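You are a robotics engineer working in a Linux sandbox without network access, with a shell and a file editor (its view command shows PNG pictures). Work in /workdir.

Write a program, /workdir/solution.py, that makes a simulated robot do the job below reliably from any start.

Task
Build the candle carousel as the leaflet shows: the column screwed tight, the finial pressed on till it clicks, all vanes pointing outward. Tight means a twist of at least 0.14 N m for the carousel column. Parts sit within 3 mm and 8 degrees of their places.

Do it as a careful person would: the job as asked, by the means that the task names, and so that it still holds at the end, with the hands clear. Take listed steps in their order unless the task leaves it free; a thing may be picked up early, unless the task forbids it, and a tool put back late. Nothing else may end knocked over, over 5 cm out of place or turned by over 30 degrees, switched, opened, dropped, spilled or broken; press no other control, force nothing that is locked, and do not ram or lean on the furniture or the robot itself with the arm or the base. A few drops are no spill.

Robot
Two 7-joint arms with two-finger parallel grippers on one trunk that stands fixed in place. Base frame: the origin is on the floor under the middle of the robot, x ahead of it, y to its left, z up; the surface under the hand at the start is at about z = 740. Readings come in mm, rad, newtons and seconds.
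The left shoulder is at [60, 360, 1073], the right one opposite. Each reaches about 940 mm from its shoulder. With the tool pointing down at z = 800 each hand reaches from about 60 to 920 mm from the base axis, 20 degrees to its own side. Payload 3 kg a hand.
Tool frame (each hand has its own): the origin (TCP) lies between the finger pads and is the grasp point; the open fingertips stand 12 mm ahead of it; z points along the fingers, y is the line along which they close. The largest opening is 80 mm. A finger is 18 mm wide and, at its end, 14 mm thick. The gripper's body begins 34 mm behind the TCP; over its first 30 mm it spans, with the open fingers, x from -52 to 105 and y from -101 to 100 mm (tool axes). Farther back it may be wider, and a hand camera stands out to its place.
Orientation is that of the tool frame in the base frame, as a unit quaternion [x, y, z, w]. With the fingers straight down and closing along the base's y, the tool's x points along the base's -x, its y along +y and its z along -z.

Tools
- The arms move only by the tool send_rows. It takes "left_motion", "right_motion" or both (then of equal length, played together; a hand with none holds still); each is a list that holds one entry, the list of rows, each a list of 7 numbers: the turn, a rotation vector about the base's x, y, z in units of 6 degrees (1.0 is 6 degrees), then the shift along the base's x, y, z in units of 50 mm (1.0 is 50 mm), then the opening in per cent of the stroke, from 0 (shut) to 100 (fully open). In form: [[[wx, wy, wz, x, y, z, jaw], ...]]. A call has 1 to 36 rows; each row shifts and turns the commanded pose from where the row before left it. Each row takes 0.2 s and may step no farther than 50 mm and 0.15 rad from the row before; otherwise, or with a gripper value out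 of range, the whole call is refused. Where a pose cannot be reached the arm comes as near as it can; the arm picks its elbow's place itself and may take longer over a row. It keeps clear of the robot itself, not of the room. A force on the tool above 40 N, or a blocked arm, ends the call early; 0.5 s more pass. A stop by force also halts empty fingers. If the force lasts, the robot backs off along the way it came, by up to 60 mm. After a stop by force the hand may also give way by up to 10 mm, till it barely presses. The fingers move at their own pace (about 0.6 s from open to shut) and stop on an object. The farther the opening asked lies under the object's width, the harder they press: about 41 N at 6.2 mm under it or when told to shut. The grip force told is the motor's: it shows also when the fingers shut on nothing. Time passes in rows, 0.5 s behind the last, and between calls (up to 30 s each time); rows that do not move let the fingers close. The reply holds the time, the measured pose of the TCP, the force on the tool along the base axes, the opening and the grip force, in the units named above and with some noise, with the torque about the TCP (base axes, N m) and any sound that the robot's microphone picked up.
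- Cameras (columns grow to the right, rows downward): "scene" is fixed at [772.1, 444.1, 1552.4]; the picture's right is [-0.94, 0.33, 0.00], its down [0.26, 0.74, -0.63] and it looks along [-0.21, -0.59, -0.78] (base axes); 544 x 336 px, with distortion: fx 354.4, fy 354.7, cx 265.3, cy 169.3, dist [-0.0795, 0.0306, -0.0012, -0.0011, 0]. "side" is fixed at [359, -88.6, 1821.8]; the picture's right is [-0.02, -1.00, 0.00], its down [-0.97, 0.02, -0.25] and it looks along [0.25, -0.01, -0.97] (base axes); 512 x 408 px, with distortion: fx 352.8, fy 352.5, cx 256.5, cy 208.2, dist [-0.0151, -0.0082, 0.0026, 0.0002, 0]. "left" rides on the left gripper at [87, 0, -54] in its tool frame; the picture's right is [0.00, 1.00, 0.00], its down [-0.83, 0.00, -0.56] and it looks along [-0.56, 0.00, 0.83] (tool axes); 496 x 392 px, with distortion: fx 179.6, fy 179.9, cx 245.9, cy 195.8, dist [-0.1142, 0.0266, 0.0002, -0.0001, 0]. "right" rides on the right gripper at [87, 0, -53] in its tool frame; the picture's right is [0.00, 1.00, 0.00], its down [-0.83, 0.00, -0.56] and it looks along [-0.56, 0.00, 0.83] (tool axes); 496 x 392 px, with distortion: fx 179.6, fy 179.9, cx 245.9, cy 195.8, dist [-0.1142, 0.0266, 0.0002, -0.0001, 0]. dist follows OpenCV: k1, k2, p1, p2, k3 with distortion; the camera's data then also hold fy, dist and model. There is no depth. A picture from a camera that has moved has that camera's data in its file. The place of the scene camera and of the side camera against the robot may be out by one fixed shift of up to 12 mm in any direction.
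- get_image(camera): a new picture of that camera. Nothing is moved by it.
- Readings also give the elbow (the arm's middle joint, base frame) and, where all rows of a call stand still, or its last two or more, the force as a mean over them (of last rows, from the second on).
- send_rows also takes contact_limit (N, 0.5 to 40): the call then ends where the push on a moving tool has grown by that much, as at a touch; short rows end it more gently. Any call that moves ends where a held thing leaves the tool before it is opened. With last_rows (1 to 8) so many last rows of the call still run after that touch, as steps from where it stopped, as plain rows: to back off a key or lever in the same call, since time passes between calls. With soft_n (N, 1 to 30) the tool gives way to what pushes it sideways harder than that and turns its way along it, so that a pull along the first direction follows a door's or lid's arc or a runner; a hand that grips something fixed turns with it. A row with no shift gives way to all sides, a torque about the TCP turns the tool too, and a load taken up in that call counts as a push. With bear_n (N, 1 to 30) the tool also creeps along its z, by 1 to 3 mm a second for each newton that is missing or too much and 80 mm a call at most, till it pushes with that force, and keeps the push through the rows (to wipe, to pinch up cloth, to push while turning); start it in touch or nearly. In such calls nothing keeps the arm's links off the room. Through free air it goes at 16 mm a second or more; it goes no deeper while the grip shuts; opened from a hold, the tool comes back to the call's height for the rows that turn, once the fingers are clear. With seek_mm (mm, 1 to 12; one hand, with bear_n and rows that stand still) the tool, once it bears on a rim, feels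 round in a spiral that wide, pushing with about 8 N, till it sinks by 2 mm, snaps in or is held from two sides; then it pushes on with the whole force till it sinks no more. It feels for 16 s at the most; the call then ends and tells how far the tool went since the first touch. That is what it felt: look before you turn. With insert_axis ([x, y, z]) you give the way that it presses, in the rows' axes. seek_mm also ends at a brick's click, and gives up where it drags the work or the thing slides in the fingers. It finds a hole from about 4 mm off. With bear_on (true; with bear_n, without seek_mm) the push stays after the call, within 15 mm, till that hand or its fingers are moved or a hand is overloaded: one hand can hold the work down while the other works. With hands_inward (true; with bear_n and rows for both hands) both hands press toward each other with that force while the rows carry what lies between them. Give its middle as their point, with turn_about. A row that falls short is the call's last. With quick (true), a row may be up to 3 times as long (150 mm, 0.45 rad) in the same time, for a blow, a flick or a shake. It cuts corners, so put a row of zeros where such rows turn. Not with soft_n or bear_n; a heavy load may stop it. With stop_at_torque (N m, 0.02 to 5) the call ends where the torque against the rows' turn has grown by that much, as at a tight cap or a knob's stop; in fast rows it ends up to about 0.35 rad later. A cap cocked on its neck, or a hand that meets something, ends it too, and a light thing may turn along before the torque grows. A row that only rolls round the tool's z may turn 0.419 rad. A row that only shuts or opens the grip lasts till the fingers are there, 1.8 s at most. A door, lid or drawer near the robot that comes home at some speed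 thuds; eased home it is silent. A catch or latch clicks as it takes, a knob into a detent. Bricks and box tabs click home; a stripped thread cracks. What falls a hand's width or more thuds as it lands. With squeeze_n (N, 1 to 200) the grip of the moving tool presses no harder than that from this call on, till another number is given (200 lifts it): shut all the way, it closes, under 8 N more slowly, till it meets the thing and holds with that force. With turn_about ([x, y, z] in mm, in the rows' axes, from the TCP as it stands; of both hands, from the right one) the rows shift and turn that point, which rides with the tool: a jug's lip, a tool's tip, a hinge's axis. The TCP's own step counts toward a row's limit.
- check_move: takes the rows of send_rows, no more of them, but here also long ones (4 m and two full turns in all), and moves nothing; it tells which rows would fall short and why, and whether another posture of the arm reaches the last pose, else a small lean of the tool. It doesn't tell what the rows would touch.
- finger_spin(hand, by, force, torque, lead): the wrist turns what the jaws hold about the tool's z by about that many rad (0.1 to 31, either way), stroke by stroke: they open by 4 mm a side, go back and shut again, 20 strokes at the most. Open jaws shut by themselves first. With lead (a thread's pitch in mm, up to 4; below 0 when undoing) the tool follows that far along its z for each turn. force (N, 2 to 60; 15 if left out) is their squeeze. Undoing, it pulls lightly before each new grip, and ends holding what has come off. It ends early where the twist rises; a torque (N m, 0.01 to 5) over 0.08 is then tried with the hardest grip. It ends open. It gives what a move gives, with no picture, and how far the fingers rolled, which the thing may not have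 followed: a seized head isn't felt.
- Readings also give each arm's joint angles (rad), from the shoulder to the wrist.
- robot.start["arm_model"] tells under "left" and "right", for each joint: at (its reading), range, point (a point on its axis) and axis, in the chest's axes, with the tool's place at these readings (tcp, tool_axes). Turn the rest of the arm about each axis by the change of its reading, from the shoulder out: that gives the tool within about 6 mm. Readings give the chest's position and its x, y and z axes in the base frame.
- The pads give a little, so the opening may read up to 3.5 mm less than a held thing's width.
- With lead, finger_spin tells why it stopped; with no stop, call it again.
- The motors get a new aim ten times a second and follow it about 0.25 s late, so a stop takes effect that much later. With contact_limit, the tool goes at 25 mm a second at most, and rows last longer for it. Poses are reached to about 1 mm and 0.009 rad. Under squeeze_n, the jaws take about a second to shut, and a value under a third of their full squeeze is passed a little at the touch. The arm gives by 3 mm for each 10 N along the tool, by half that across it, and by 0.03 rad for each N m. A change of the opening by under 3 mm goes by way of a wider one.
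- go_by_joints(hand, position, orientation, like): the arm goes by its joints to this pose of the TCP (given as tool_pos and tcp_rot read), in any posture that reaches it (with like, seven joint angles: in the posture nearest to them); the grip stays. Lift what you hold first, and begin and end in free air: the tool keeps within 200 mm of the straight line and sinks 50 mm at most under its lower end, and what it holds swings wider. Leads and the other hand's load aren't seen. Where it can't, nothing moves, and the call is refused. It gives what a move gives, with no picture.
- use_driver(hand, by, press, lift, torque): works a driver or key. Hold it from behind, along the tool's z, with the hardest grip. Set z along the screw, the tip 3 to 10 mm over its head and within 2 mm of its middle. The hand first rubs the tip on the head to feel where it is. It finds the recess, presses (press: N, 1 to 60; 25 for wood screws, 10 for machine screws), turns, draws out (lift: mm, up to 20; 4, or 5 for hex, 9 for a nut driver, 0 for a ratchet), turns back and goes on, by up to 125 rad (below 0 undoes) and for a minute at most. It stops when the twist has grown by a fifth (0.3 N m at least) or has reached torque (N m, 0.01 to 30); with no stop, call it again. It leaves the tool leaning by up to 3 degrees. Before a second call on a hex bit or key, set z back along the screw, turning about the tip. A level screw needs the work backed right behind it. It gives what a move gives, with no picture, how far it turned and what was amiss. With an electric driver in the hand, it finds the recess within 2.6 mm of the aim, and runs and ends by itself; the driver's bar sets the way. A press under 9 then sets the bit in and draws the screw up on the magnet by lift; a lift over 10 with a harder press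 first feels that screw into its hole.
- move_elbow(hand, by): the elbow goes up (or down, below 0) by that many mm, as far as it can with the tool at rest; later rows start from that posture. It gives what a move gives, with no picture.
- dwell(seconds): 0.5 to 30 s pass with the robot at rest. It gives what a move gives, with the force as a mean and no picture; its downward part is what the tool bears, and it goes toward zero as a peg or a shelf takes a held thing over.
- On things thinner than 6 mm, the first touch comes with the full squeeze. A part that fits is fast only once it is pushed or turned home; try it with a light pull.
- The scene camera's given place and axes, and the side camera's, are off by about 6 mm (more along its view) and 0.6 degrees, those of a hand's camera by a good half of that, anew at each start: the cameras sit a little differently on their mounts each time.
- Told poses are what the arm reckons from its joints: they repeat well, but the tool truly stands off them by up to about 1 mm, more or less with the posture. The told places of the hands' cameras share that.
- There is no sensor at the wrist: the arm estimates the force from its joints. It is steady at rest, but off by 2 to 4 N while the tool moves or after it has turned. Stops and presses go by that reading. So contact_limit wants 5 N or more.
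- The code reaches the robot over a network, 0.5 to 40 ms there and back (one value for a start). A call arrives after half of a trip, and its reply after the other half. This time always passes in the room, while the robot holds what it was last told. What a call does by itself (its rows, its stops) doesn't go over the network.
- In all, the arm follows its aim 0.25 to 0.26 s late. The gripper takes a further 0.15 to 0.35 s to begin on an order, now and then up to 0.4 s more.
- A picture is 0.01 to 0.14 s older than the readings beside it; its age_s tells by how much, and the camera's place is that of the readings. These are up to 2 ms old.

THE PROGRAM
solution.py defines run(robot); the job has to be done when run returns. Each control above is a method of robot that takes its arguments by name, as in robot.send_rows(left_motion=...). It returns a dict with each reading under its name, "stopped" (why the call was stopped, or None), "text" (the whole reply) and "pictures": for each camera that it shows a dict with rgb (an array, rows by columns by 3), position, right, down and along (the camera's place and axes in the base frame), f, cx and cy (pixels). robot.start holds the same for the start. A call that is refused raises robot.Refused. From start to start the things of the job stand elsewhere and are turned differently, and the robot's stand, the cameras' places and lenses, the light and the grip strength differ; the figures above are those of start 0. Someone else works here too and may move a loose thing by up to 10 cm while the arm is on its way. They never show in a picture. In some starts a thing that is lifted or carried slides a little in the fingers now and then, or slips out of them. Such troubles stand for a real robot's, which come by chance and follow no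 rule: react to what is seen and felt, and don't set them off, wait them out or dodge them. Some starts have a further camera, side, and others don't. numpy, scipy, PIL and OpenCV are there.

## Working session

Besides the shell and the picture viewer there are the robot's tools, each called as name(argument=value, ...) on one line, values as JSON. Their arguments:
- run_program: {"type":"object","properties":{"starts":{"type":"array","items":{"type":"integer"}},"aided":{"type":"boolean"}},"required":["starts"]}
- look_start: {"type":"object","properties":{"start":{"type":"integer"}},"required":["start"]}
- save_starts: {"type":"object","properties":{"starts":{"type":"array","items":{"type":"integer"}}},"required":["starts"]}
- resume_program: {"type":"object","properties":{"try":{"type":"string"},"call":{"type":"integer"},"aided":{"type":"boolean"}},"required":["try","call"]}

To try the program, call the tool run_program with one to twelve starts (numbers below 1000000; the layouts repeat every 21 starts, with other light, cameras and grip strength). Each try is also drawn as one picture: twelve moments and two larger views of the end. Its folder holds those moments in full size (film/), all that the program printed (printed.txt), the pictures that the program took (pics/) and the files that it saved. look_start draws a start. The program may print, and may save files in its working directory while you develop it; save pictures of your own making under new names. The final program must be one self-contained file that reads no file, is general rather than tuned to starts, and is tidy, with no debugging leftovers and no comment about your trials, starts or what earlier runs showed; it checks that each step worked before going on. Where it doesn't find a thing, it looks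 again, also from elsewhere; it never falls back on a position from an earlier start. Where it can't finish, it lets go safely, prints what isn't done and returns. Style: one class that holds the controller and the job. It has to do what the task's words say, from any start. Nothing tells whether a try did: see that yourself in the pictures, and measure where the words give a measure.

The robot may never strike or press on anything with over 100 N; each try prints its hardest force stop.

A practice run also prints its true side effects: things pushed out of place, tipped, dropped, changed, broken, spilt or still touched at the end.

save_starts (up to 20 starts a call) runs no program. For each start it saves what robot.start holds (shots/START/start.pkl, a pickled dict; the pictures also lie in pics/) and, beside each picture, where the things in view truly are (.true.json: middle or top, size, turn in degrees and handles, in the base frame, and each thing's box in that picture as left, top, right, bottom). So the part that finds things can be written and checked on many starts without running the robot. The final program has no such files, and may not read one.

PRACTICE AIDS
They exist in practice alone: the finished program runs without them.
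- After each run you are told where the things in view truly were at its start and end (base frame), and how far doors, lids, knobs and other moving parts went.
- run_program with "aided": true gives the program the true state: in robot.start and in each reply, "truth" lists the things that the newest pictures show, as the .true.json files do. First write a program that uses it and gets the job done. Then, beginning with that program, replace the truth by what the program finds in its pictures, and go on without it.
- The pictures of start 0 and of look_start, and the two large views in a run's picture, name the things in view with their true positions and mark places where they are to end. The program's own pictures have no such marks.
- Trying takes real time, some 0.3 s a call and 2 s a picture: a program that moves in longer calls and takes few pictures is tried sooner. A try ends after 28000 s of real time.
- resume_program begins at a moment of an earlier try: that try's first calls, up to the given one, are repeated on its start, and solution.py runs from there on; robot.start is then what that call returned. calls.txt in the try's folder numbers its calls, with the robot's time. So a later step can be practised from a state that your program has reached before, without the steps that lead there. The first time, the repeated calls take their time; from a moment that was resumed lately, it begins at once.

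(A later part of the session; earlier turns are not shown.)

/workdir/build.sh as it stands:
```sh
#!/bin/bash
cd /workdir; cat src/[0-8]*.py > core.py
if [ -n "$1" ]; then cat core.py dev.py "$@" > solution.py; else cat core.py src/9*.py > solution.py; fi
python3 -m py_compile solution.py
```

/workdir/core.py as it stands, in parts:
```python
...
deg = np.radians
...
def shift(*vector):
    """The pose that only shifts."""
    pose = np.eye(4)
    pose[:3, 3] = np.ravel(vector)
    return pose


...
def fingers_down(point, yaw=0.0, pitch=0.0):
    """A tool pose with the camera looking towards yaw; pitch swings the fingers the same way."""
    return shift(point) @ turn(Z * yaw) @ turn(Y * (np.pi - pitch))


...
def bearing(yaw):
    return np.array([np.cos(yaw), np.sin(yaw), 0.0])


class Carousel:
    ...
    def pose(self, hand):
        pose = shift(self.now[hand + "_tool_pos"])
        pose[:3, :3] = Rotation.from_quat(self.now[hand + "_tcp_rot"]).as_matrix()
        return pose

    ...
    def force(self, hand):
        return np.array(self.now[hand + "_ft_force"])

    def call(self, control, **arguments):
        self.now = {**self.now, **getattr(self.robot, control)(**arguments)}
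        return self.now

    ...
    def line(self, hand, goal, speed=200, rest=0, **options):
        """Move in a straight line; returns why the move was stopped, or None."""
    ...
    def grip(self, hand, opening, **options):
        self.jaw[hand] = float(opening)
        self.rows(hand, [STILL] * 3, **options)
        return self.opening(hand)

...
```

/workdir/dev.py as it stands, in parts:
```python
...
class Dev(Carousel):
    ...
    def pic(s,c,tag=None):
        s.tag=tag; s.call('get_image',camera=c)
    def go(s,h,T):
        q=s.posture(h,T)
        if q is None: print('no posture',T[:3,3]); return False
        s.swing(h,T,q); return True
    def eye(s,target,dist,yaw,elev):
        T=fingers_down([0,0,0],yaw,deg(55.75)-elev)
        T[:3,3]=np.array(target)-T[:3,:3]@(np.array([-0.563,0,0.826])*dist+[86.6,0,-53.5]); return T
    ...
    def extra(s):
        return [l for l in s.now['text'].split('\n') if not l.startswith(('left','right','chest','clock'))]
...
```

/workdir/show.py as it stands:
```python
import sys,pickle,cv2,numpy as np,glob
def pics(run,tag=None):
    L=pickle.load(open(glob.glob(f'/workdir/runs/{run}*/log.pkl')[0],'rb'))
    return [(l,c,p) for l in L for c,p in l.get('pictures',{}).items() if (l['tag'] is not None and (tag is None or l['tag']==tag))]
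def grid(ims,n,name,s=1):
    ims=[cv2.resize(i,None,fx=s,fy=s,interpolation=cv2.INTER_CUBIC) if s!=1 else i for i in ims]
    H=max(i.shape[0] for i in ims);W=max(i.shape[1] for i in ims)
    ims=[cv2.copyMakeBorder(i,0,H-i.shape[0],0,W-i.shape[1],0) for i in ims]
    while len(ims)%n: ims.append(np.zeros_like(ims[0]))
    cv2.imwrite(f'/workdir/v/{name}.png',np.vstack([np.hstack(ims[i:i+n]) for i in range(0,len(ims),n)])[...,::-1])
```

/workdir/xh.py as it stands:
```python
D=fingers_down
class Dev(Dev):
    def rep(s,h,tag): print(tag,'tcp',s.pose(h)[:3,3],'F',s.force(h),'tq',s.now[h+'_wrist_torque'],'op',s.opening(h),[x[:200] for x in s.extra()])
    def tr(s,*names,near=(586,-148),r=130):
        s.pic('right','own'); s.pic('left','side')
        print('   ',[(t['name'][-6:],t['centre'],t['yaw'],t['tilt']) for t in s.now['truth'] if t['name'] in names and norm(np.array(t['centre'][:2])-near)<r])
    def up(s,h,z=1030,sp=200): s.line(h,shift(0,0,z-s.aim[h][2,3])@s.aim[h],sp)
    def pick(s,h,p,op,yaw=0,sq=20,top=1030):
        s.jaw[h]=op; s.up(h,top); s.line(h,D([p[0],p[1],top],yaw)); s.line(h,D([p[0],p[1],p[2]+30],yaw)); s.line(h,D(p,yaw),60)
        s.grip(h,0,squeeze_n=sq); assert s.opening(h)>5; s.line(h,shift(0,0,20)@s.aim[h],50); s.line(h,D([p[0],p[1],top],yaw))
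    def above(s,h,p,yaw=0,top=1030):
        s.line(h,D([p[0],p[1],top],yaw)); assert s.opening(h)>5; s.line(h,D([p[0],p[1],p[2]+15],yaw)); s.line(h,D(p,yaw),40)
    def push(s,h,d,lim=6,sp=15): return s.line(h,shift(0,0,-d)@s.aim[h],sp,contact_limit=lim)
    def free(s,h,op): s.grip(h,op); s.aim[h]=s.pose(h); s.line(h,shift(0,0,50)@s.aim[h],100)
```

View /workdir/v/a.png

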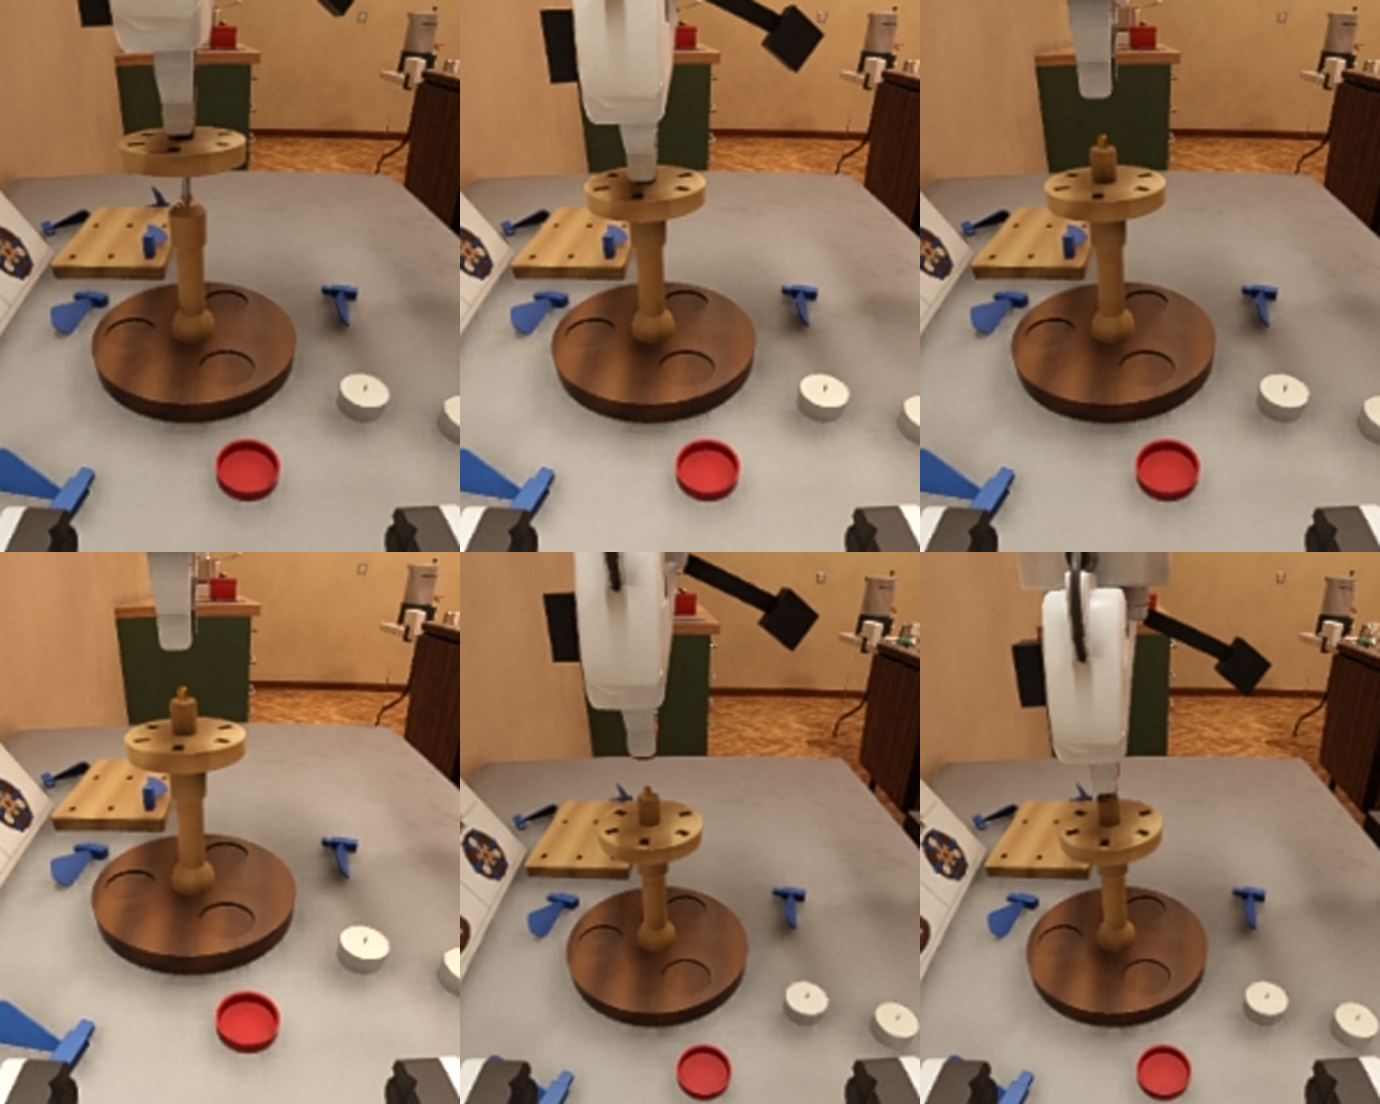

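```bash
cd /workdir
cat > e9.py <<'EOF'
def experiment(s):
    h='right'; s.jaw[h]=0; s.grip(h,0,squeeze_n=200); s.rep(h,'0')
    for i in range(14):
        r=s.line(h,shift(0,0,-1.2)@s.aim[h],10,rest=2); s.rep(h,str(i))
        if r or s.force(h)[2]>30: break
    s.tr('red finial','vane hub')
    s.line(h,shift(0,0,5)@s.aim[h],20); s.free(h,40); s.tr('red finial','vane hub','carousel base')
    s.line('left',shift(0,0,-70)@s.aim['left'])
    # vane standing in the rack: blade towards yaw -94
    e=bearing(deg(-94)); p=np.array([644,-344,0])-e*30.5+[0,0,745+40]
    s.jaw[h]=30; s.up(h); s.line(h,D([p[0],p[1],1030],deg(-94))); s.line(h,D(p+[0,0,25],deg(-94))); s.pic('right','rack');s.pic('left','rack')
EOF
./build.sh xh.py e9.py
```

```text
(no output)
```

resume_program(try="012_start21", call=99, aided=true)

```text
start 21: the program ran to its end; ended at 171 s after 28 calls; force stops 0; side effects: none; picture: runs/013_start21/film.png
truly, at the start (base frame, mm): carousel base middle [587.0, -150.0, 758.0], turned -90.0 degrees; tealight holder middle [584.0, 177.0, 746.0], turned -104.0 degrees; tall tealight middle [466.0, 112.0, 749.0], turned -79.0 degrees; tealight holder middle [728.0, 150.0, 746.0], turned -91.0 degrees; tall tealight middle [447.0, -75.0, 749.0], turned -30.0 degrees; tealight holder middle [543.0, -10.0, 746.0], turned -67.0 degrees; tall tealight middle [371.0, -49.0, 749.0], turned -135.0 degrees; vane hub middle [535.0, -353.0, 762.0], turned -155.0 degrees; blue vane middle [644.0, -344.0, 765.0], turned -94.0 degrees; blue vane middle [716.0, -209.0, 751.0], turned 69.0 degrees; blue vane middle [688.0, 0.0, 751.0], turned -19.0 degrees; blue vane middle [658.0, -487.0, 769.0], turned 98.0 degrees; blue vane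 middle [435.0, -218.0, 751.0], turned 75.0 degrees; blue vane middle [793.0, -457.0, 751.0], turned -150.0 degrees; carousel column middle [489.0, -501.0, 811.0], turned -19.0 degrees; red finial middle [614.0, -530.0, 758.0], turned 167.0 degrees
truly, at the end (base frame, mm): carousel base middle [585.0, -148.0, 758.0], turned -90.0 degrees; tealight holder middle [584.0, 177.0, 746.0], turned -104.0 degrees; tall tealight middle [466.0, 112.0, 749.0], turned -79.0 degrees; tealight holder middle [728.0, 150.0, 746.0], turned -91.0 degrees; tall tealight middle [447.0, -75.0, 749.0], turned -30.0 degrees; tealight holder middle [543.0, -10.0, 746.0], turned -67.0 degrees; tall tealight middle [371.0, -49.0, 749.0], turned -135.0 degrees; vane hub middle [586.0, -148.0, 903.0], turned -155.0 degrees; blue vane middle [644.0, -344.0, 765.0], turned -94.0 degrees; blue vane middle [716.0, -209.0, 751.0], turned 69.0 degrees; blue vane middle [688.0, 0.0, 751.0], turned -19.0 degrees; blue vane middle [658.0, -487.0, 769.0], turned 98.0 degrees; blue vane middle [435.0, -218.0, 751.0], turned 75.0 degrees; blue vane middle [793.0, -457.0, 751.0], turned -150.0 degrees; carousel column middle [585.0, -148.0, 835.0], turned -12.0 degrees; red finial middle [586.0, -148.0, 936.0], turned 166.0 degrees
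0 tcp [ 585.7 -147.1  942.9] F [-0.4 -0.8  0. ] tq [0.09, -0.01, -0.1] op 19.5 []
0 tcp [ 585.7 -147.   941.8] F [-0.2 -0.7  0.1] tq [0.08, 0.03, -0.01] op 19.5 []
1 tcp [ 585.7 -147.1  940.7] F [-0.1 -0.3  0. ] tq [0.04, 0.04, -0.02] op 19.5 []
2 tcp [ 585.8 -147.2  939.3] F [-0.3 -0.7  0.3] tq [0.08, 0.13, 0.03] op 19.5 []
3 tcp [ 585.6 -146.8  938. ] F [-0.3 -1.   1.7] tq [0.13, 0.12, 0.08] op 19.5 []
4 tcp [ 585.6 -147.1  937.3] F [-2.9 -2.4  2.1] tq [0.09, 0.16, 0.07] op 19.5 ['heard: snap']
5 tcp [ 585.9 -147.3  937. ] F [-3.3 -2.7  5.1] tq [0.05, 0.16, 0.05] op 19.5 []
6 tcp [ 585.7 -147.2  937. ] F [-2.4 -3.6  7.1] tq [0.06, 0.05, 0.03] op 19.5 []
7 tcp [ 586.  -147.1  936.9] F [-2.1 -3.8  8.8] tq [0.08, 0.11, 0.01] op 19.5 []
8 tcp [ 586.1 -147.1  936.9] F [-2.8 -4.4 11. ] tq [0.08, 0.15, 0.01] op 19.5 []
9 tcp [ 586.3 -146.9  936.8] F [-3.2 -4.7 12.9] tq [0.06, 0.13, 0.0] op 19.5 []
10 tcp [ 586.5 -146.8  936.7] F [-3.4 -4.6 14.5] tq [0.03, 0.13, -0.02] op 19.5 []
11 tcp [ 586.7 -146.7  936.6] F [-4.5 -5.1 16.3] tq [0.01, 0.08, 0.01] op 19.5 []
12 tcp [ 586.8 -146.9  936.4] F [-5.7 -4.5 19.6] tq [0.1, 0.05, 0.0] op 19.5 []
13 tcp [ 586.7 -146.7  936.2] F [-4.3 -5.1 21.1] tq [-0.01, -0.02, 0.04] op 19.5 []
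    [('ne hub', [586.0, -148.0, 903.0], -155.0, 3), ('finial', [587.0, -147.0, 935.0], 166.0, 3)]
    [('l base', [585.0, -148.0, 758.0], -90.0, 0), ('ne hub', [586.0, -148.0, 903.0], -155.0, 0), ('finial', [586.0, -148.0, 936.0], 166.0, 0)]
```

```bash
cd /workdir; tail -1 runs/013_start21/calls.txt; python3 -c "
from show import *
P=pics('013'); grid([p['rgb'] for l,c,p in P[2:]],2,'a',1.5)"
```

```text
127 171.2 s get_image
```

View /workdir/v/a.png

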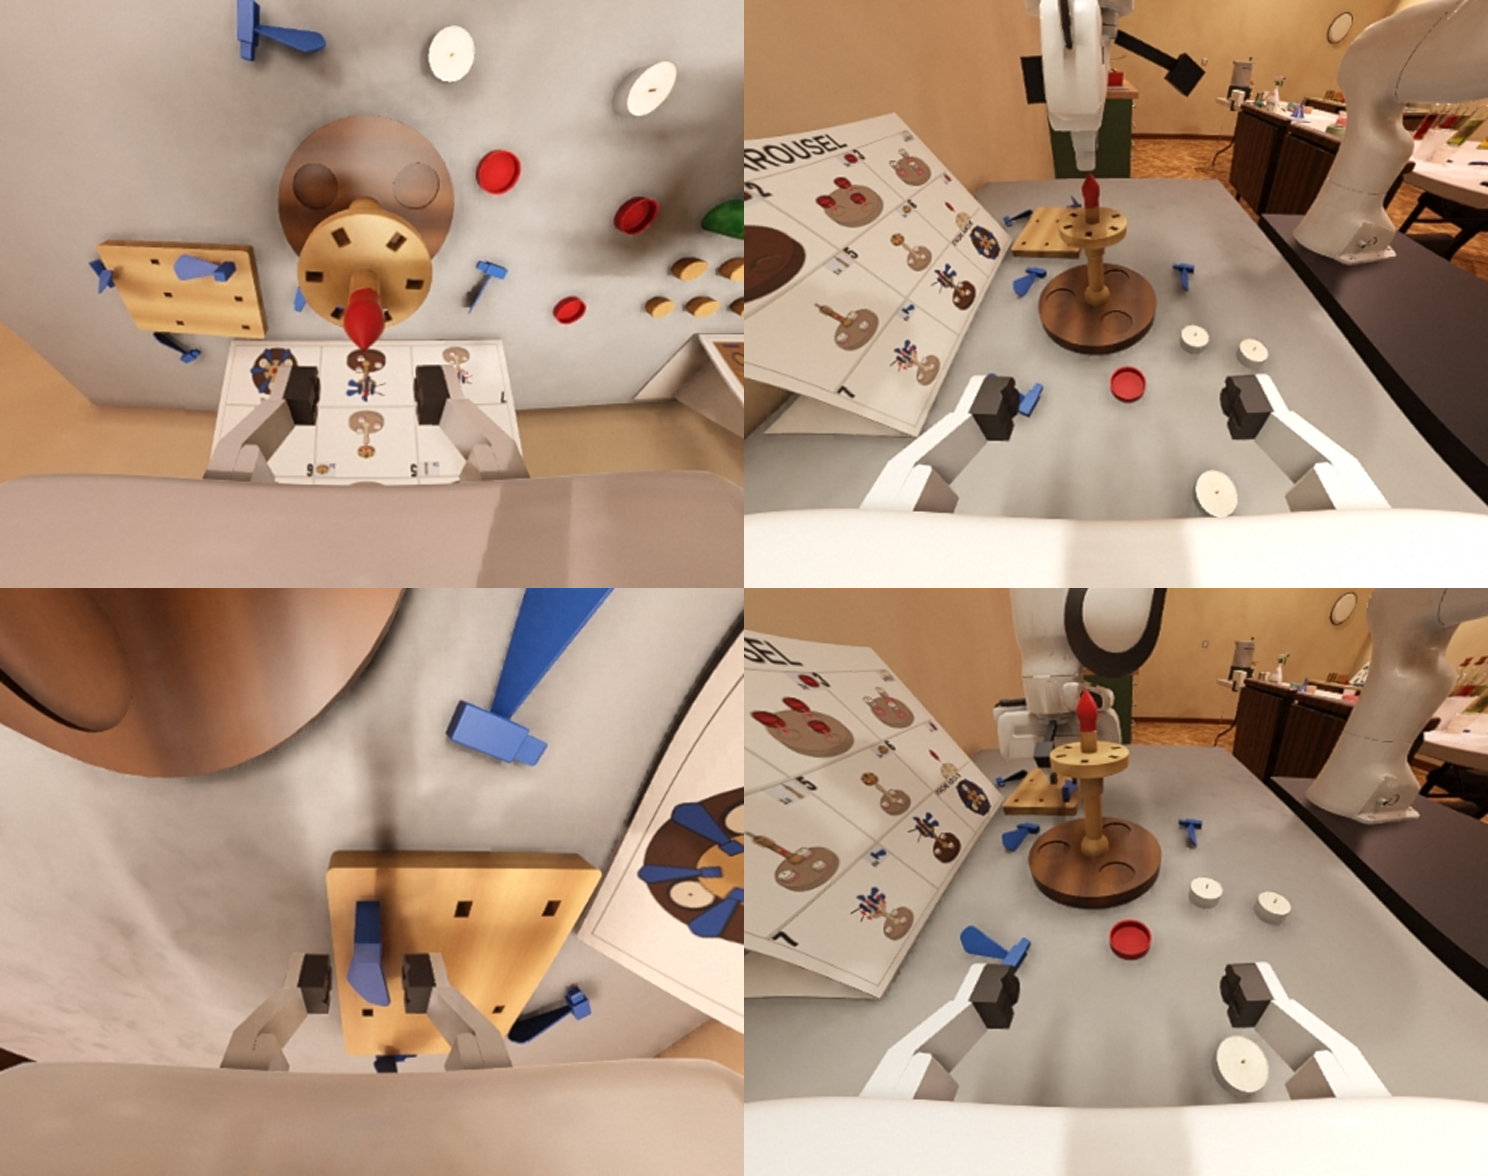

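```bash
cd /workdir
python3 -c "
import pickle
L=pickle.load(open('runs/013_start21/log.pkl','rb'))
for l in L: print(l['control'],l['clock'],round(l['wall'],2),end=' | ')
"
cat > e10.py <<'EOF'
def experiment(s):
    h='right'; s.jaw[h]=30
    p=s.aim[h][:3,3].copy(); p[2]=745+38
    s.line(h,D(p,deg(-94)),50); s.grip(h,0,squeeze_n=30); s.rep(h,'grip'); s.line(h,shift(0,0,25)@s.aim[h],30); s.rep(h,'out'); s.tr('blue vane',near=(644,-344),r=50)
    s.up(h,980); C=np.array([585.7,-148,0]); a=deg(-95); e=bearing(a); t=np.cross(Z,e)
    s.line(h,D(C+32*e+[0,0,980],a)); s.line(h,D(C+32*e+[0,0,895+38+3],a),60); s.tr('blue vane','vane hub',r=90)
    for dr,dt in [(2,0),(1.3,0),(.6,0),(0,0),(-.6,0),(-1.3,0),(-2,0),(0,.7),(0,1.4),(0,-.7),(0,-1.4)]:
        s.line(h,D(C+(32+dr)*e+dt*t+[0,0,895+38+3],a),20); q=s.pose(h)[:3,3]-C
        r=s.line(h,shift(0,0,-8)@s.aim[h],10,rest=2); q2=s.pose(h)[:3,3]-C
        print(dr,dt,'above %.1f %.1f'%(q@e-32,q@t),'end %.1f %.1f depth %.1f'%(q2@e-32,q2@t,895+38-q2[2]),s.force(h),s.extra()); s.tr('blue vane','vane hub',r=90)
        s.line(h,shift(0,0,8)@s.aim[h],30)
EOF
./build.sh xh.py e10.py
```

```text
send_rows 143.3 1.19 | send_rows 144.4 1.12 | send_rows 145.6 1.83 | send_rows 146.7 1.07 | send_rows 147.9 1.07 | send_rows 149.0 1.22 | send_rows 150.2 1.13 | send_rows 151.3 1.19 | send_rows 152.4 1.2 | send_rows 153.6 1.75 | send_rows 154.7 1.19 | send_rows 155.9 1.18 | send_rows 157.0 1.23 | send_rows 158.2 1.35 | send_rows 159.3 1.23 | get_image 159.3 0.87 | get_image 159.3 0.66 | send_rows 160.4 1.06 | send_rows 162.8 1.89 | send_rows 163.9 1.25 | get_image 163.9 0.69 | get_image 163.9 0.71 | send_rows 164.9 0.68 | send_rows 166.4 0.96 | send_rows 169.3 1.76 | send_rows 171.1 1.12 | get_image 171.1 0.82 | get_image 171.1 0.59 | 
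```

resume_program(try="013_start21", call=127, aided=true)

```text
start 21: the program ran to its end; ended at 219 s after 65 calls; force stops 0; side effects: carousel vane is still touched; picture: runs/014_start21/film.png
truly, at the start (base frame, mm): carousel base middle [587.0, -150.0, 758.0], turned -90.0 degrees; tealight holder middle [584.0, 177.0, 746.0], turned -104.0 degrees; tall tealight middle [466.0, 112.0, 749.0], turned -79.0 degrees; tealight holder middle [728.0, 150.0, 746.0], turned -91.0 degrees; tall tealight middle [447.0, -75.0, 749.0], turned -30.0 degrees; tealight holder middle [543.0, -10.0, 746.0], turned -67.0 degrees; tall tealight middle [371.0, -49.0, 749.0], turned -135.0 degrees; vane hub middle [535.0, -353.0, 762.0], turned -155.0 degrees; blue vane middle [644.0, -344.0, 765.0], turned -94.0 degrees; blue vane middle [716.0, -209.0, 751.0], turned 69.0 degrees; blue vane middle [688.0, 0.0, 751.0], turned -19.0 degrees; blue vane middle [658.0, -487.0, 769.0], turned 98.0 degrees; blue vane middle [435.0, -218.0, 751.0], turned 75.0 degrees; blue vane middle [793.0, -457.0, 751.0], turned -150.0 degrees; carousel column middle [489.0, -501.0, 811.0], turned -19.0 degrees; red finial middle [614.0, -530.0, 758.0], turned 167.0 degrees
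truly, at the end (base frame, mm): carousel base middle [585.0, -148.0, 758.0], turned -90.0 degrees; tealight holder middle [584.0, 177.0, 746.0], turned -104.0 degrees; tall tealight middle [466.0, 112.0, 749.0], turned -79.0 degrees; tealight holder middle [728.0, 150.0, 746.0], turned -91.0 degrees; tall tealight middle [447.0, -75.0, 749.0], turned -30.0 degrees; tealight holder middle [543.0, -10.0, 746.0], turned -67.0 degrees; tall tealight middle [371.0, -49.0, 749.0], turned -135.0 degrees; vane hub middle [585.0, -149.0, 903.0], turned -151.0 degrees; blue vane middle [579.0, -210.0, 918.0], turned -95.0 degrees; blue vane middle [716.0, -209.0, 751.0], turned 69.0 degrees; blue vane middle [688.0, 0.0, 751.0], turned -19.0 degrees; blue vane middle [658.0, -487.0, 769.0], turned 98.0 degrees; blue vane middle [435.0, -218.0, 751.0], turned 75.0 degrees; blue vane middle [793.0, -457.0, 751.0], turned -150.0 degrees; carousel column middle [585.0, -148.0, 835.0], turned -12.0 degrees; red finial middle [585.0, -150.0, 936.0], turned 171.0 degrees
grip tcp [ 645.9 -312.9  782.8] F [ 5.2 -2.3  0. ] tq [0.17, 0.29, 0.06] op 11.5 []
out tcp [ 646.  -313.4  807.3] F [ 3.6 -1.5 -0.9] tq [0.09, 0.17, -0.07] op 11.5 []
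    [('e vane', [644.0, -345.0, 790.0], -94.0, 3)]
    [('ne hub', [586.0, -148.0, 903.0], -155.0, 0), ('e vane', [581.0, -211.0, 918.0], -95.0, 3)]
2 0 above 1.9 -0.3 end 1.9 0.2 depth 3.4 [ 4.9 -3.2  5. ] []
    [('ne hub', [585.0, -149.0, 903.0], -155.0, 3), ('e vane', [580.0, -213.0, 912.0], -95.0, 3)]
1.3 0 above 1.2 -0.2 end 0.4 -0.4 depth 5.2 [ 4.8 -1.5  0.8] []
    [('ne hub', [585.0, -149.0, 903.0], -155.0, 2), ('e vane', [580.0, -212.0, 910.0], -95.0, 3)]
0.6 0 above 0.7 -0.4 end 0.0 -0.3 depth 5.5 [ 5.2 -1.1  0.5] []
    [('ne hub', [585.0, -149.0, 903.0], -155.0, 2), ('e vane', [580.0, -211.0, 910.0], -95.0, 2)]
0 0 above 0.2 -0.4 end -0.5 -0.6 depth 5.4 [ 5.  -1.   1.1] []
    [('ne hub', [585.0, -149.0, 903.0], -154.0, 2), ('e vane', [580.0, -211.0, 910.0], -95.0, 2)]
-0.6 0 above -0.6 -0.6 end -0.5 -0.1 depth 5.5 [ 5.1 -2.1  0.9] []
    [('ne hub', [585.0, -148.0, 903.0], -154.0, 2), ('e vane', [580.0, -211.0, 910.0], -95.0, 2)]
-1.3 0 above -1.6 -0.2 end -1.2 -0.2 depth 4.3 [ 5.6 -3.7  3. ] []
    [('ne hub', [585.0, -148.0, 903.0], -155.0, 2), ('e vane', [580.0, -210.0, 912.0], -95.0, 2)]
-2 0 above -2.0 -0.1 end -1.9 0.1 depth 3.1 [ 5.7 -2.5  4.6] []
    [('ne hub', [585.0, -149.0, 903.0], -154.0, 2), ('e vane', [581.0, -209.0, 913.0], -95.0, 2)]
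0 0.7 above -0.6 0.7 end -0.7 0.5 depth 5.7 [ 6.5 -1.8  1.4] []
    [('ne hub', [585.0, -148.0, 903.0], -153.0, 1), ('e vane', [581.0, -211.0, 910.0], -95.0, 2)]
0 1.4 above -0.8 0.7 end -0.2 1.1 depth 5.2 [ 6.  -2.   1.9] []
    [('ne hub', [585.0, -149.0, 903.0], -152.0, 2), ('e vane', [582.0, -211.0, 910.0], -95.0, 2)]
0 -0.7 above -0.6 -0.9 end -0.4 -0.5 depth 3.1 [ 6.1 -2.3  5.1] []
    [('ne hub', [585.0, -149.0, 903.0], -151.0, 2), ('e vane', [580.0, -211.0, 913.0], -95.0, 2)]
0 -1.4 above -0.0 -1.6 end 0.0 -1.0 depth 3.0 [ 5.5 -1.8  3.7] []
    [('ne hub', [585.0, -149.0, 903.0], -151.0, 2), ('e vane', [579.0, -211.0, 913.0], -95.0, 2)]
```

```bash
cd /workdir
tail -1 runs/014_start21/calls.txt; python3 -c "
from show import *
P=pics('014','own'); Q=pics('014','side'); grid([P[i][2]['rgb'][110:310,146:346] for i in (1,2,5)]+[Q[i][2]['rgb'][30:130,180:280].repeat(2,0).repeat(2,1) for i in (1,2,5)],3,'a',2.4)"
```

```text
192 219.1 s send_rows
```

View /workdir/v/a.png

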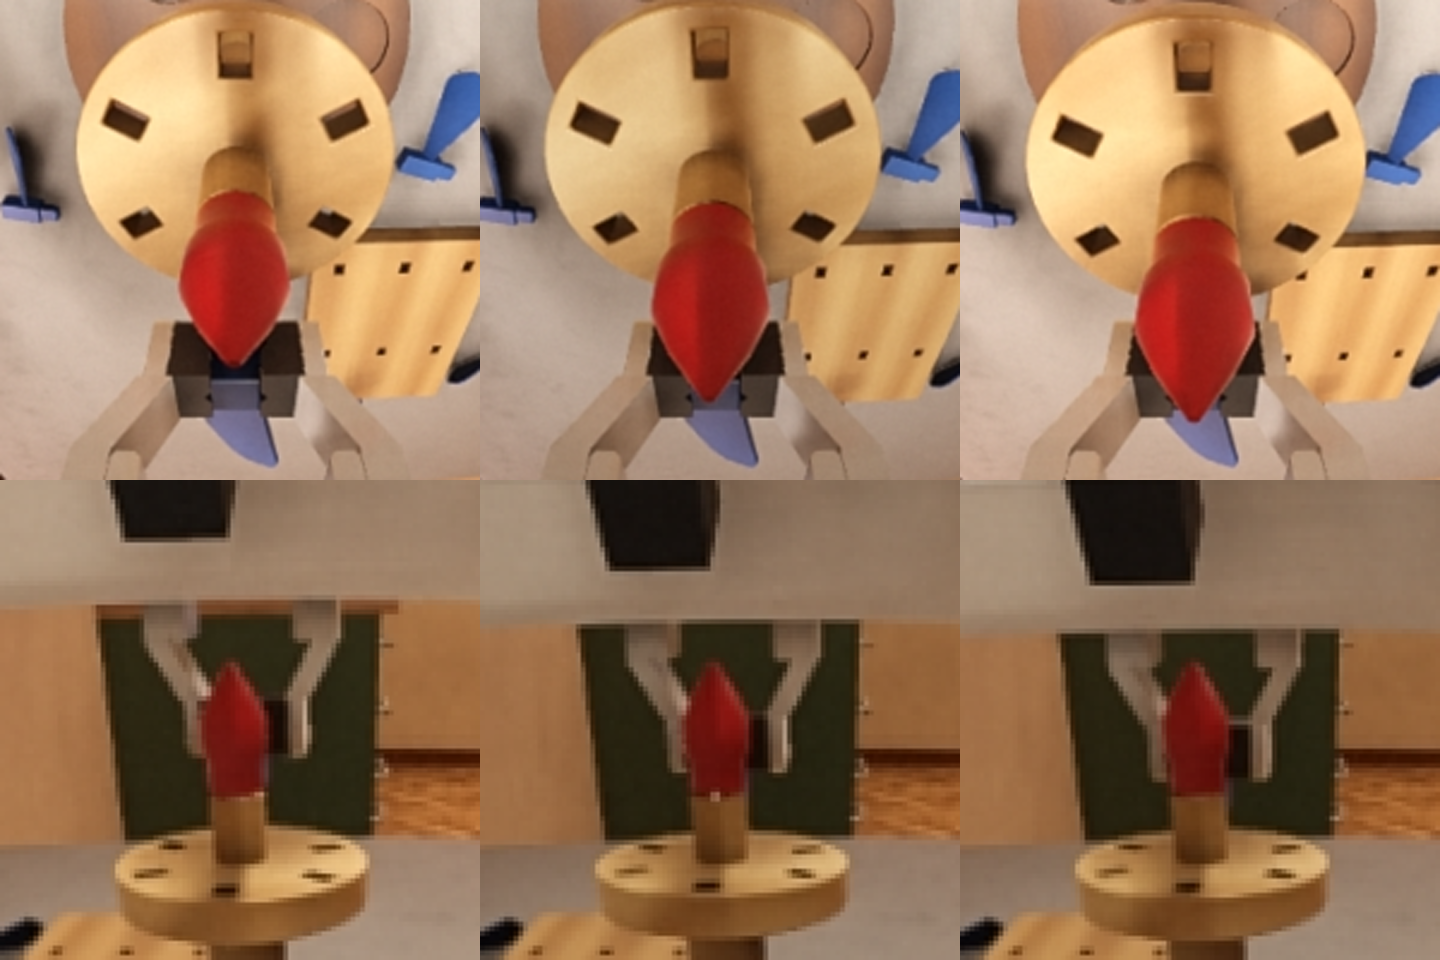

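```bash
cd /workdir
cat > e11.py <<'EOF'
def experiment(s):
    h='right'; s.jaw[h]=0
    C=np.array([585.4,-148.5,0]); a=deg(-92); e=bearing(a)
    s.line(h,D(C+32*e+[0,0,895+38+3],a),20)
    r=s.line(h,shift(0,0,-9)@s.aim[h],10,rest=2); s.rep(h,'in')
    for i in range(9):
        s.line(h,shift(0,0,-1.5)@s.aim[h],10,rest=2); s.rep(h,'depth %.1f'%(895+38-s.pose(h)[2,3]))
    s.tr('blue vane','vane hub','carousel base',r=90)
    for i in range(5):
        s.line(h,shift(0,0,2)@s.aim[h],10,rest=2); s.rep(h,'depth %.1f'%(895+38-s.pose(h)[2,3]))
    s.tr('blue vane','vane hub',r=90)
    s.line(h,shift(0,0,-6)@s.aim[h],10,rest=2); s.grip(h,20); s.rep(h,'open'); s.line(h,shift(0,0,40)@s.aim[h],50); s.tr('blue vane','vane hub',r=90); s.call('dwell',seconds=10); s.tr('blue vane','vane hub',r=90)
    # views of the gripper and of the leaflet
    s.up(h,1030)
    for i,p in enumerate([(600,-150),(650,-300),(500,-300),(700,-500),(500,-550)]):
        s.line(h,s.eye([p[0],p[1],740],340,0,deg(90))); s.pic(h,'survey')
EOF
./build.sh xh.py e11.py
```

```text
(no output)
```

resume_program(try="014_start21", call=192, aided=true)

```text
start 21: the program ran to its end; ended at 265 s after 39 calls; force stops 0; side effects: none; picture: runs/015_start21/film.png
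truly, at the start (base frame, mm): carousel base middle [587.0, -150.0, 758.0], turned -90.0 degrees; tealight holder middle [584.0, 177.0, 746.0], turned -104.0 degrees; tall tealight middle [466.0, 112.0, 749.0], turned -79.0 degrees; tealight holder middle [728.0, 150.0, 746.0], turned -91.0 degrees; tall tealight middle [447.0, -75.0, 749.0], turned -30.0 degrees; tealight holder middle [543.0, -10.0, 746.0], turned -67.0 degrees; tall tealight middle [371.0, -49.0, 749.0], turned -135.0 degrees; vane hub middle [535.0, -353.0, 762.0], turned -155.0 degrees; blue vane middle [644.0, -344.0, 765.0], turned -94.0 degrees; blue vane middle [716.0, -209.0, 751.0], turned 69.0 degrees; blue vane middle [688.0, 0.0, 751.0], turned -19.0 degrees; blue vane middle [658.0, -487.0, 769.0], turned 98.0 degrees; blue vane middle [435.0, -218.0, 751.0], turned 75.0 degrees; blue vane middle [793.0, -457.0, 751.0], turned -150.0 degrees; carousel column middle [489.0, -501.0, 811.0], turned -19.0 degrees; red finial middle [614.0, -530.0, 758.0], turned 167.0 degrees
truly, at the end (base frame, mm): carousel base middle [585.0, -148.0, 758.0], turned -90.0 degrees; tealight holder middle [584.0, 177.0, 746.0], turned -104.0 degrees; tall tealight middle [466.0, 112.0, 749.0], turned -79.0 degrees; tealight holder middle [728.0, 150.0, 746.0], turned -91.0 degrees; tall tealight middle [447.0, -75.0, 749.0], turned -30.0 degrees; tealight holder middle [543.0, -10.0, 746.0], turned -67.0 degrees; tall tealight middle [371.0, -49.0, 749.0], turned -135.0 degrees; vane hub middle [585.0, -149.0, 903.0], turned -152.0 degrees; blue vane middle [583.0, -212.0, 900.0], turned -92.0 degrees; blue vane middle [716.0, -209.0, 751.0], turned 69.0 degrees; blue vane middle [688.0, 0.0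, 751.0], turned -19.0 degrees; blue vane middle [658.0, -487.0, 769.0], turned 98.0 degrees; blue vane middle [435.0, -218.0, 751.0], turned 75.0 degrees; blue vane middle [793.0, -457.0, 751.0], turned -150.0 degrees; carousel column middle [585.0, -148.0, 835.0], turned -12.0 degrees; red finial middle [585.0, -150.0, 936.0], turned 169.0 degrees
in tcp [ 584.6 -180.3  926.9] F [ 5.1 -0.1 -0.1] tq [-0.04, 0.33, 0.03] op 11.2 []
depth 7.1 tcp [ 584.7 -180.1  925.9] F [ 5.3 -0.1  0.1] tq [-0.04, 0.27, 0.04] op 11.2 []
depth 8.7 tcp [ 584.2 -180.   924.3] F [5.5 1.6 0.7] tq [0.09, 0.37, -0.03] op 11.2 []
depth 9.9 tcp [ 584.3 -180.1  923.1] F [5.2 2.7 1.7] tq [0.01, 0.28, -0.03] op 11.2 []
depth 11.0 tcp [ 584.4 -180.1  922. ] F [4.5 3.1 1.7] tq [-0.03, 0.29, 0.01] op 11.2 []
depth 12.9 tcp [ 584.6 -180.   920.1] F [5.1 0.6 1.5] tq [0.05, 0.34, 0.04] op 11.2 []
depth 14.7 tcp [ 584.9 -179.9  918.3] F [5.1 2.  2.1] tq [0.03, 0.44, -0.01] op 11.2 []
depth 15.2 tcp [ 584.4 -180.1  917.8] F [5.1 3.  2.6] tq [-0.08, 0.38, -0.04] op 11.2 []
depth 15.1 tcp [ 584.8 -180.2  917.9] F [5.1 2.5 5.4] tq [0.05, 0.42, 0.04] op 11.2 []
depth 15.3 tcp [ 584.9 -180.2  917.7] F [4.4 2.5 7.6] tq [0.05, 0.43, 0.06] op 11.2 []
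    [('l base', [585.0, -148.0, 758.0], -90.0, 0), ('ne hub', [585.0, -149.0, 903.0], -151.0, 3), ('e vane', [584.0, -212.0, 900.0], -92.0, 3)]
depth 15.1 tcp [ 584.7 -180.   917.9] F [5.  1.  3.9] tq [0.0, 0.34, -0.02] op 11.2 []
depth 14.6 tcp [ 584.9 -180.2  918.4] F [4.6 2.4 0.8] tq [0.01, 0.39, -0.04] op 11.2 []
depth 13.8 tcp [ 583.9 -180.2  919.2] F [5.  0.9 0.1] tq [0.07, 0.44, 0.04] op 11.2 []
depth 12.2 tcp [ 584.  -180.5  920.8] F [ 4.9  1.7 -1.5] tq [0.2, 0.43, 0.01] op 11.2 []
depth 9.5 tcp [ 584.2 -180.7  923.5] F [ 4.7  1.6 -1.9] tq [0.24, 0.4, 0.03] op 11.2 []
    [('ne hub', [585.0, -149.0, 903.0], -152.0, 0), ('e vane', [583.0, -212.0, 906.0], -92.0, 2)]
open tcp [ 584.  -180.5  917.4] F [ 4.6 -1.1  0.3] tq [0.16, 0.38, 0.03] op 20.2 []
    [('ne hub', [585.0, -149.0, 903.0], -152.0, 2), ('e vane', [583.0, -212.0, 900.0], -92.0, 5)]
    [('ne hub', [585.0, -149.0, 903.0], -152.0, 2), ('e vane', [583.0, -212.0, 900.0], -92.0, 5)]
```

```bash
cd /workdir; python3 -c "
from show import *
P=pics('015','survey'); Q=pics('015','side'); grid([p['rgb'] for l,c,p in P+Q[-1:]],3,'a',1.2)"
```

```text
(no output)
```

View /workdir/v/a.png

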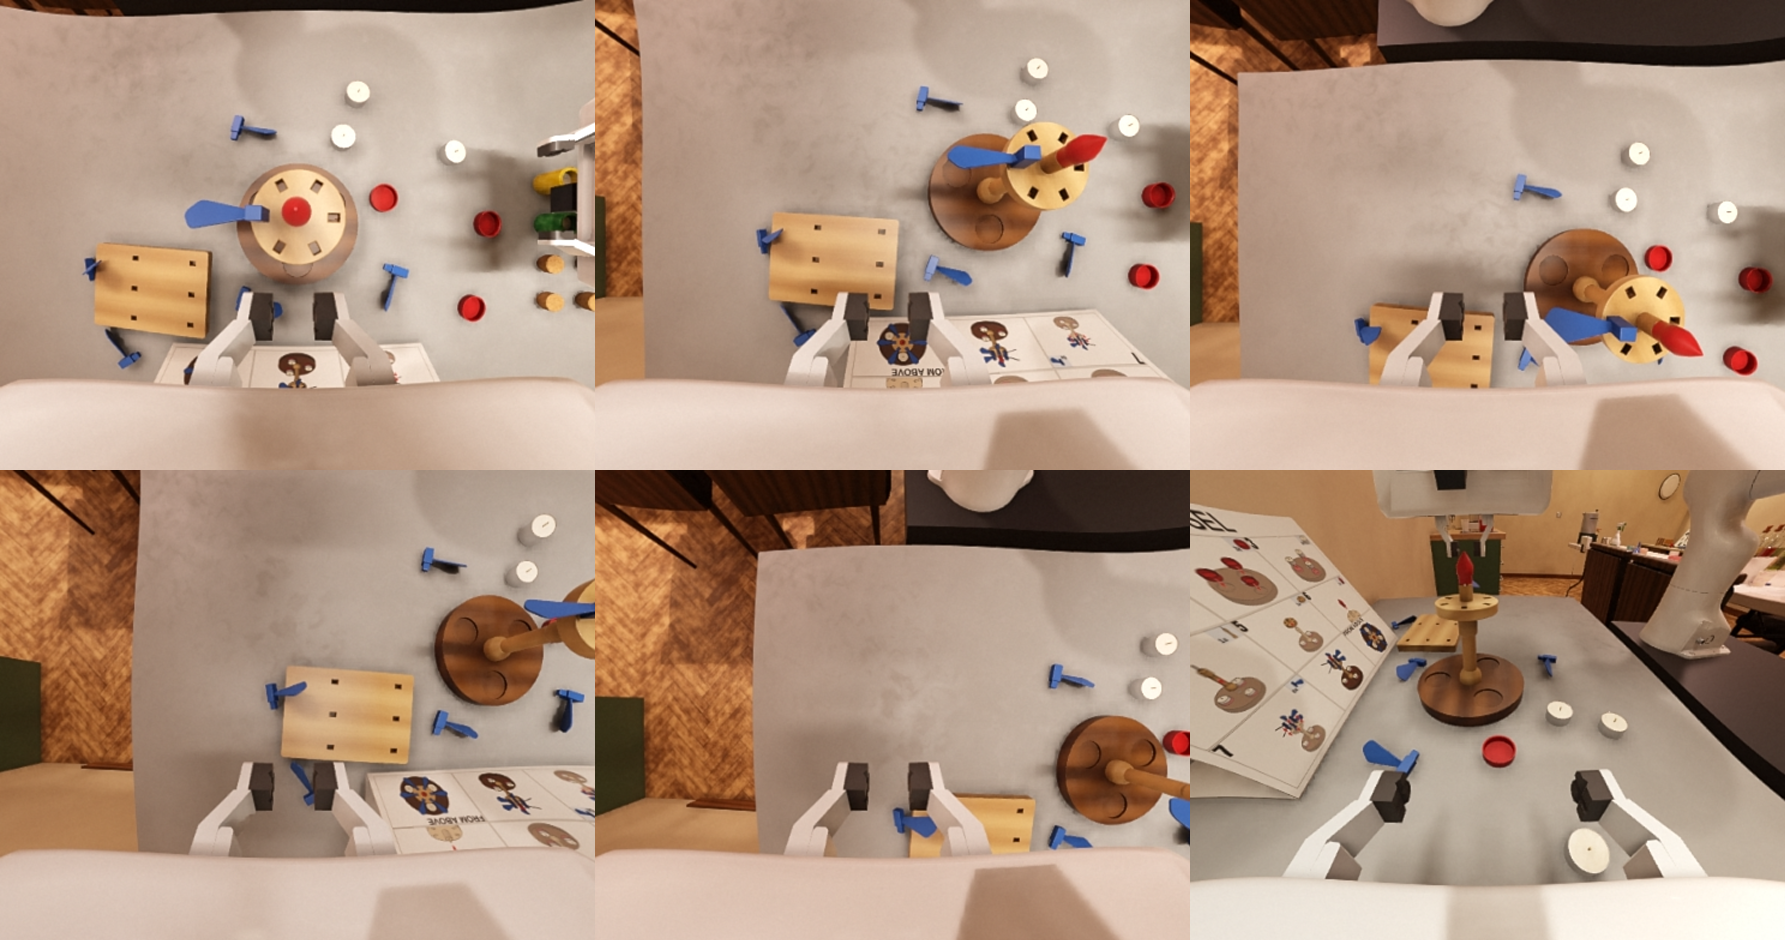

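```bash
cd /workdir
cat > e12.py <<'EOF'
def experiment(s):
    def cam(p,elev,yaw=0):
        T=fingers_down([0,0,0],yaw,deg(55.75)-elev); T[:3,3]=np.array(p)-T[:3,:3]@[86.6,0,-53.5]; return T
    s.log.append({**s.now,'tag':'start'})
    for h,y in (('left',150),('left',400),('right',-350),('right',-100),('right',-600)):
        s.go(h,cam([520,y,1130],deg(76))); s.pic(h,'survey')
    s.pic('scene','scene')
    print(s.now['clock'])
EOF
./build.sh e12.py
```

```text
(no output)
```

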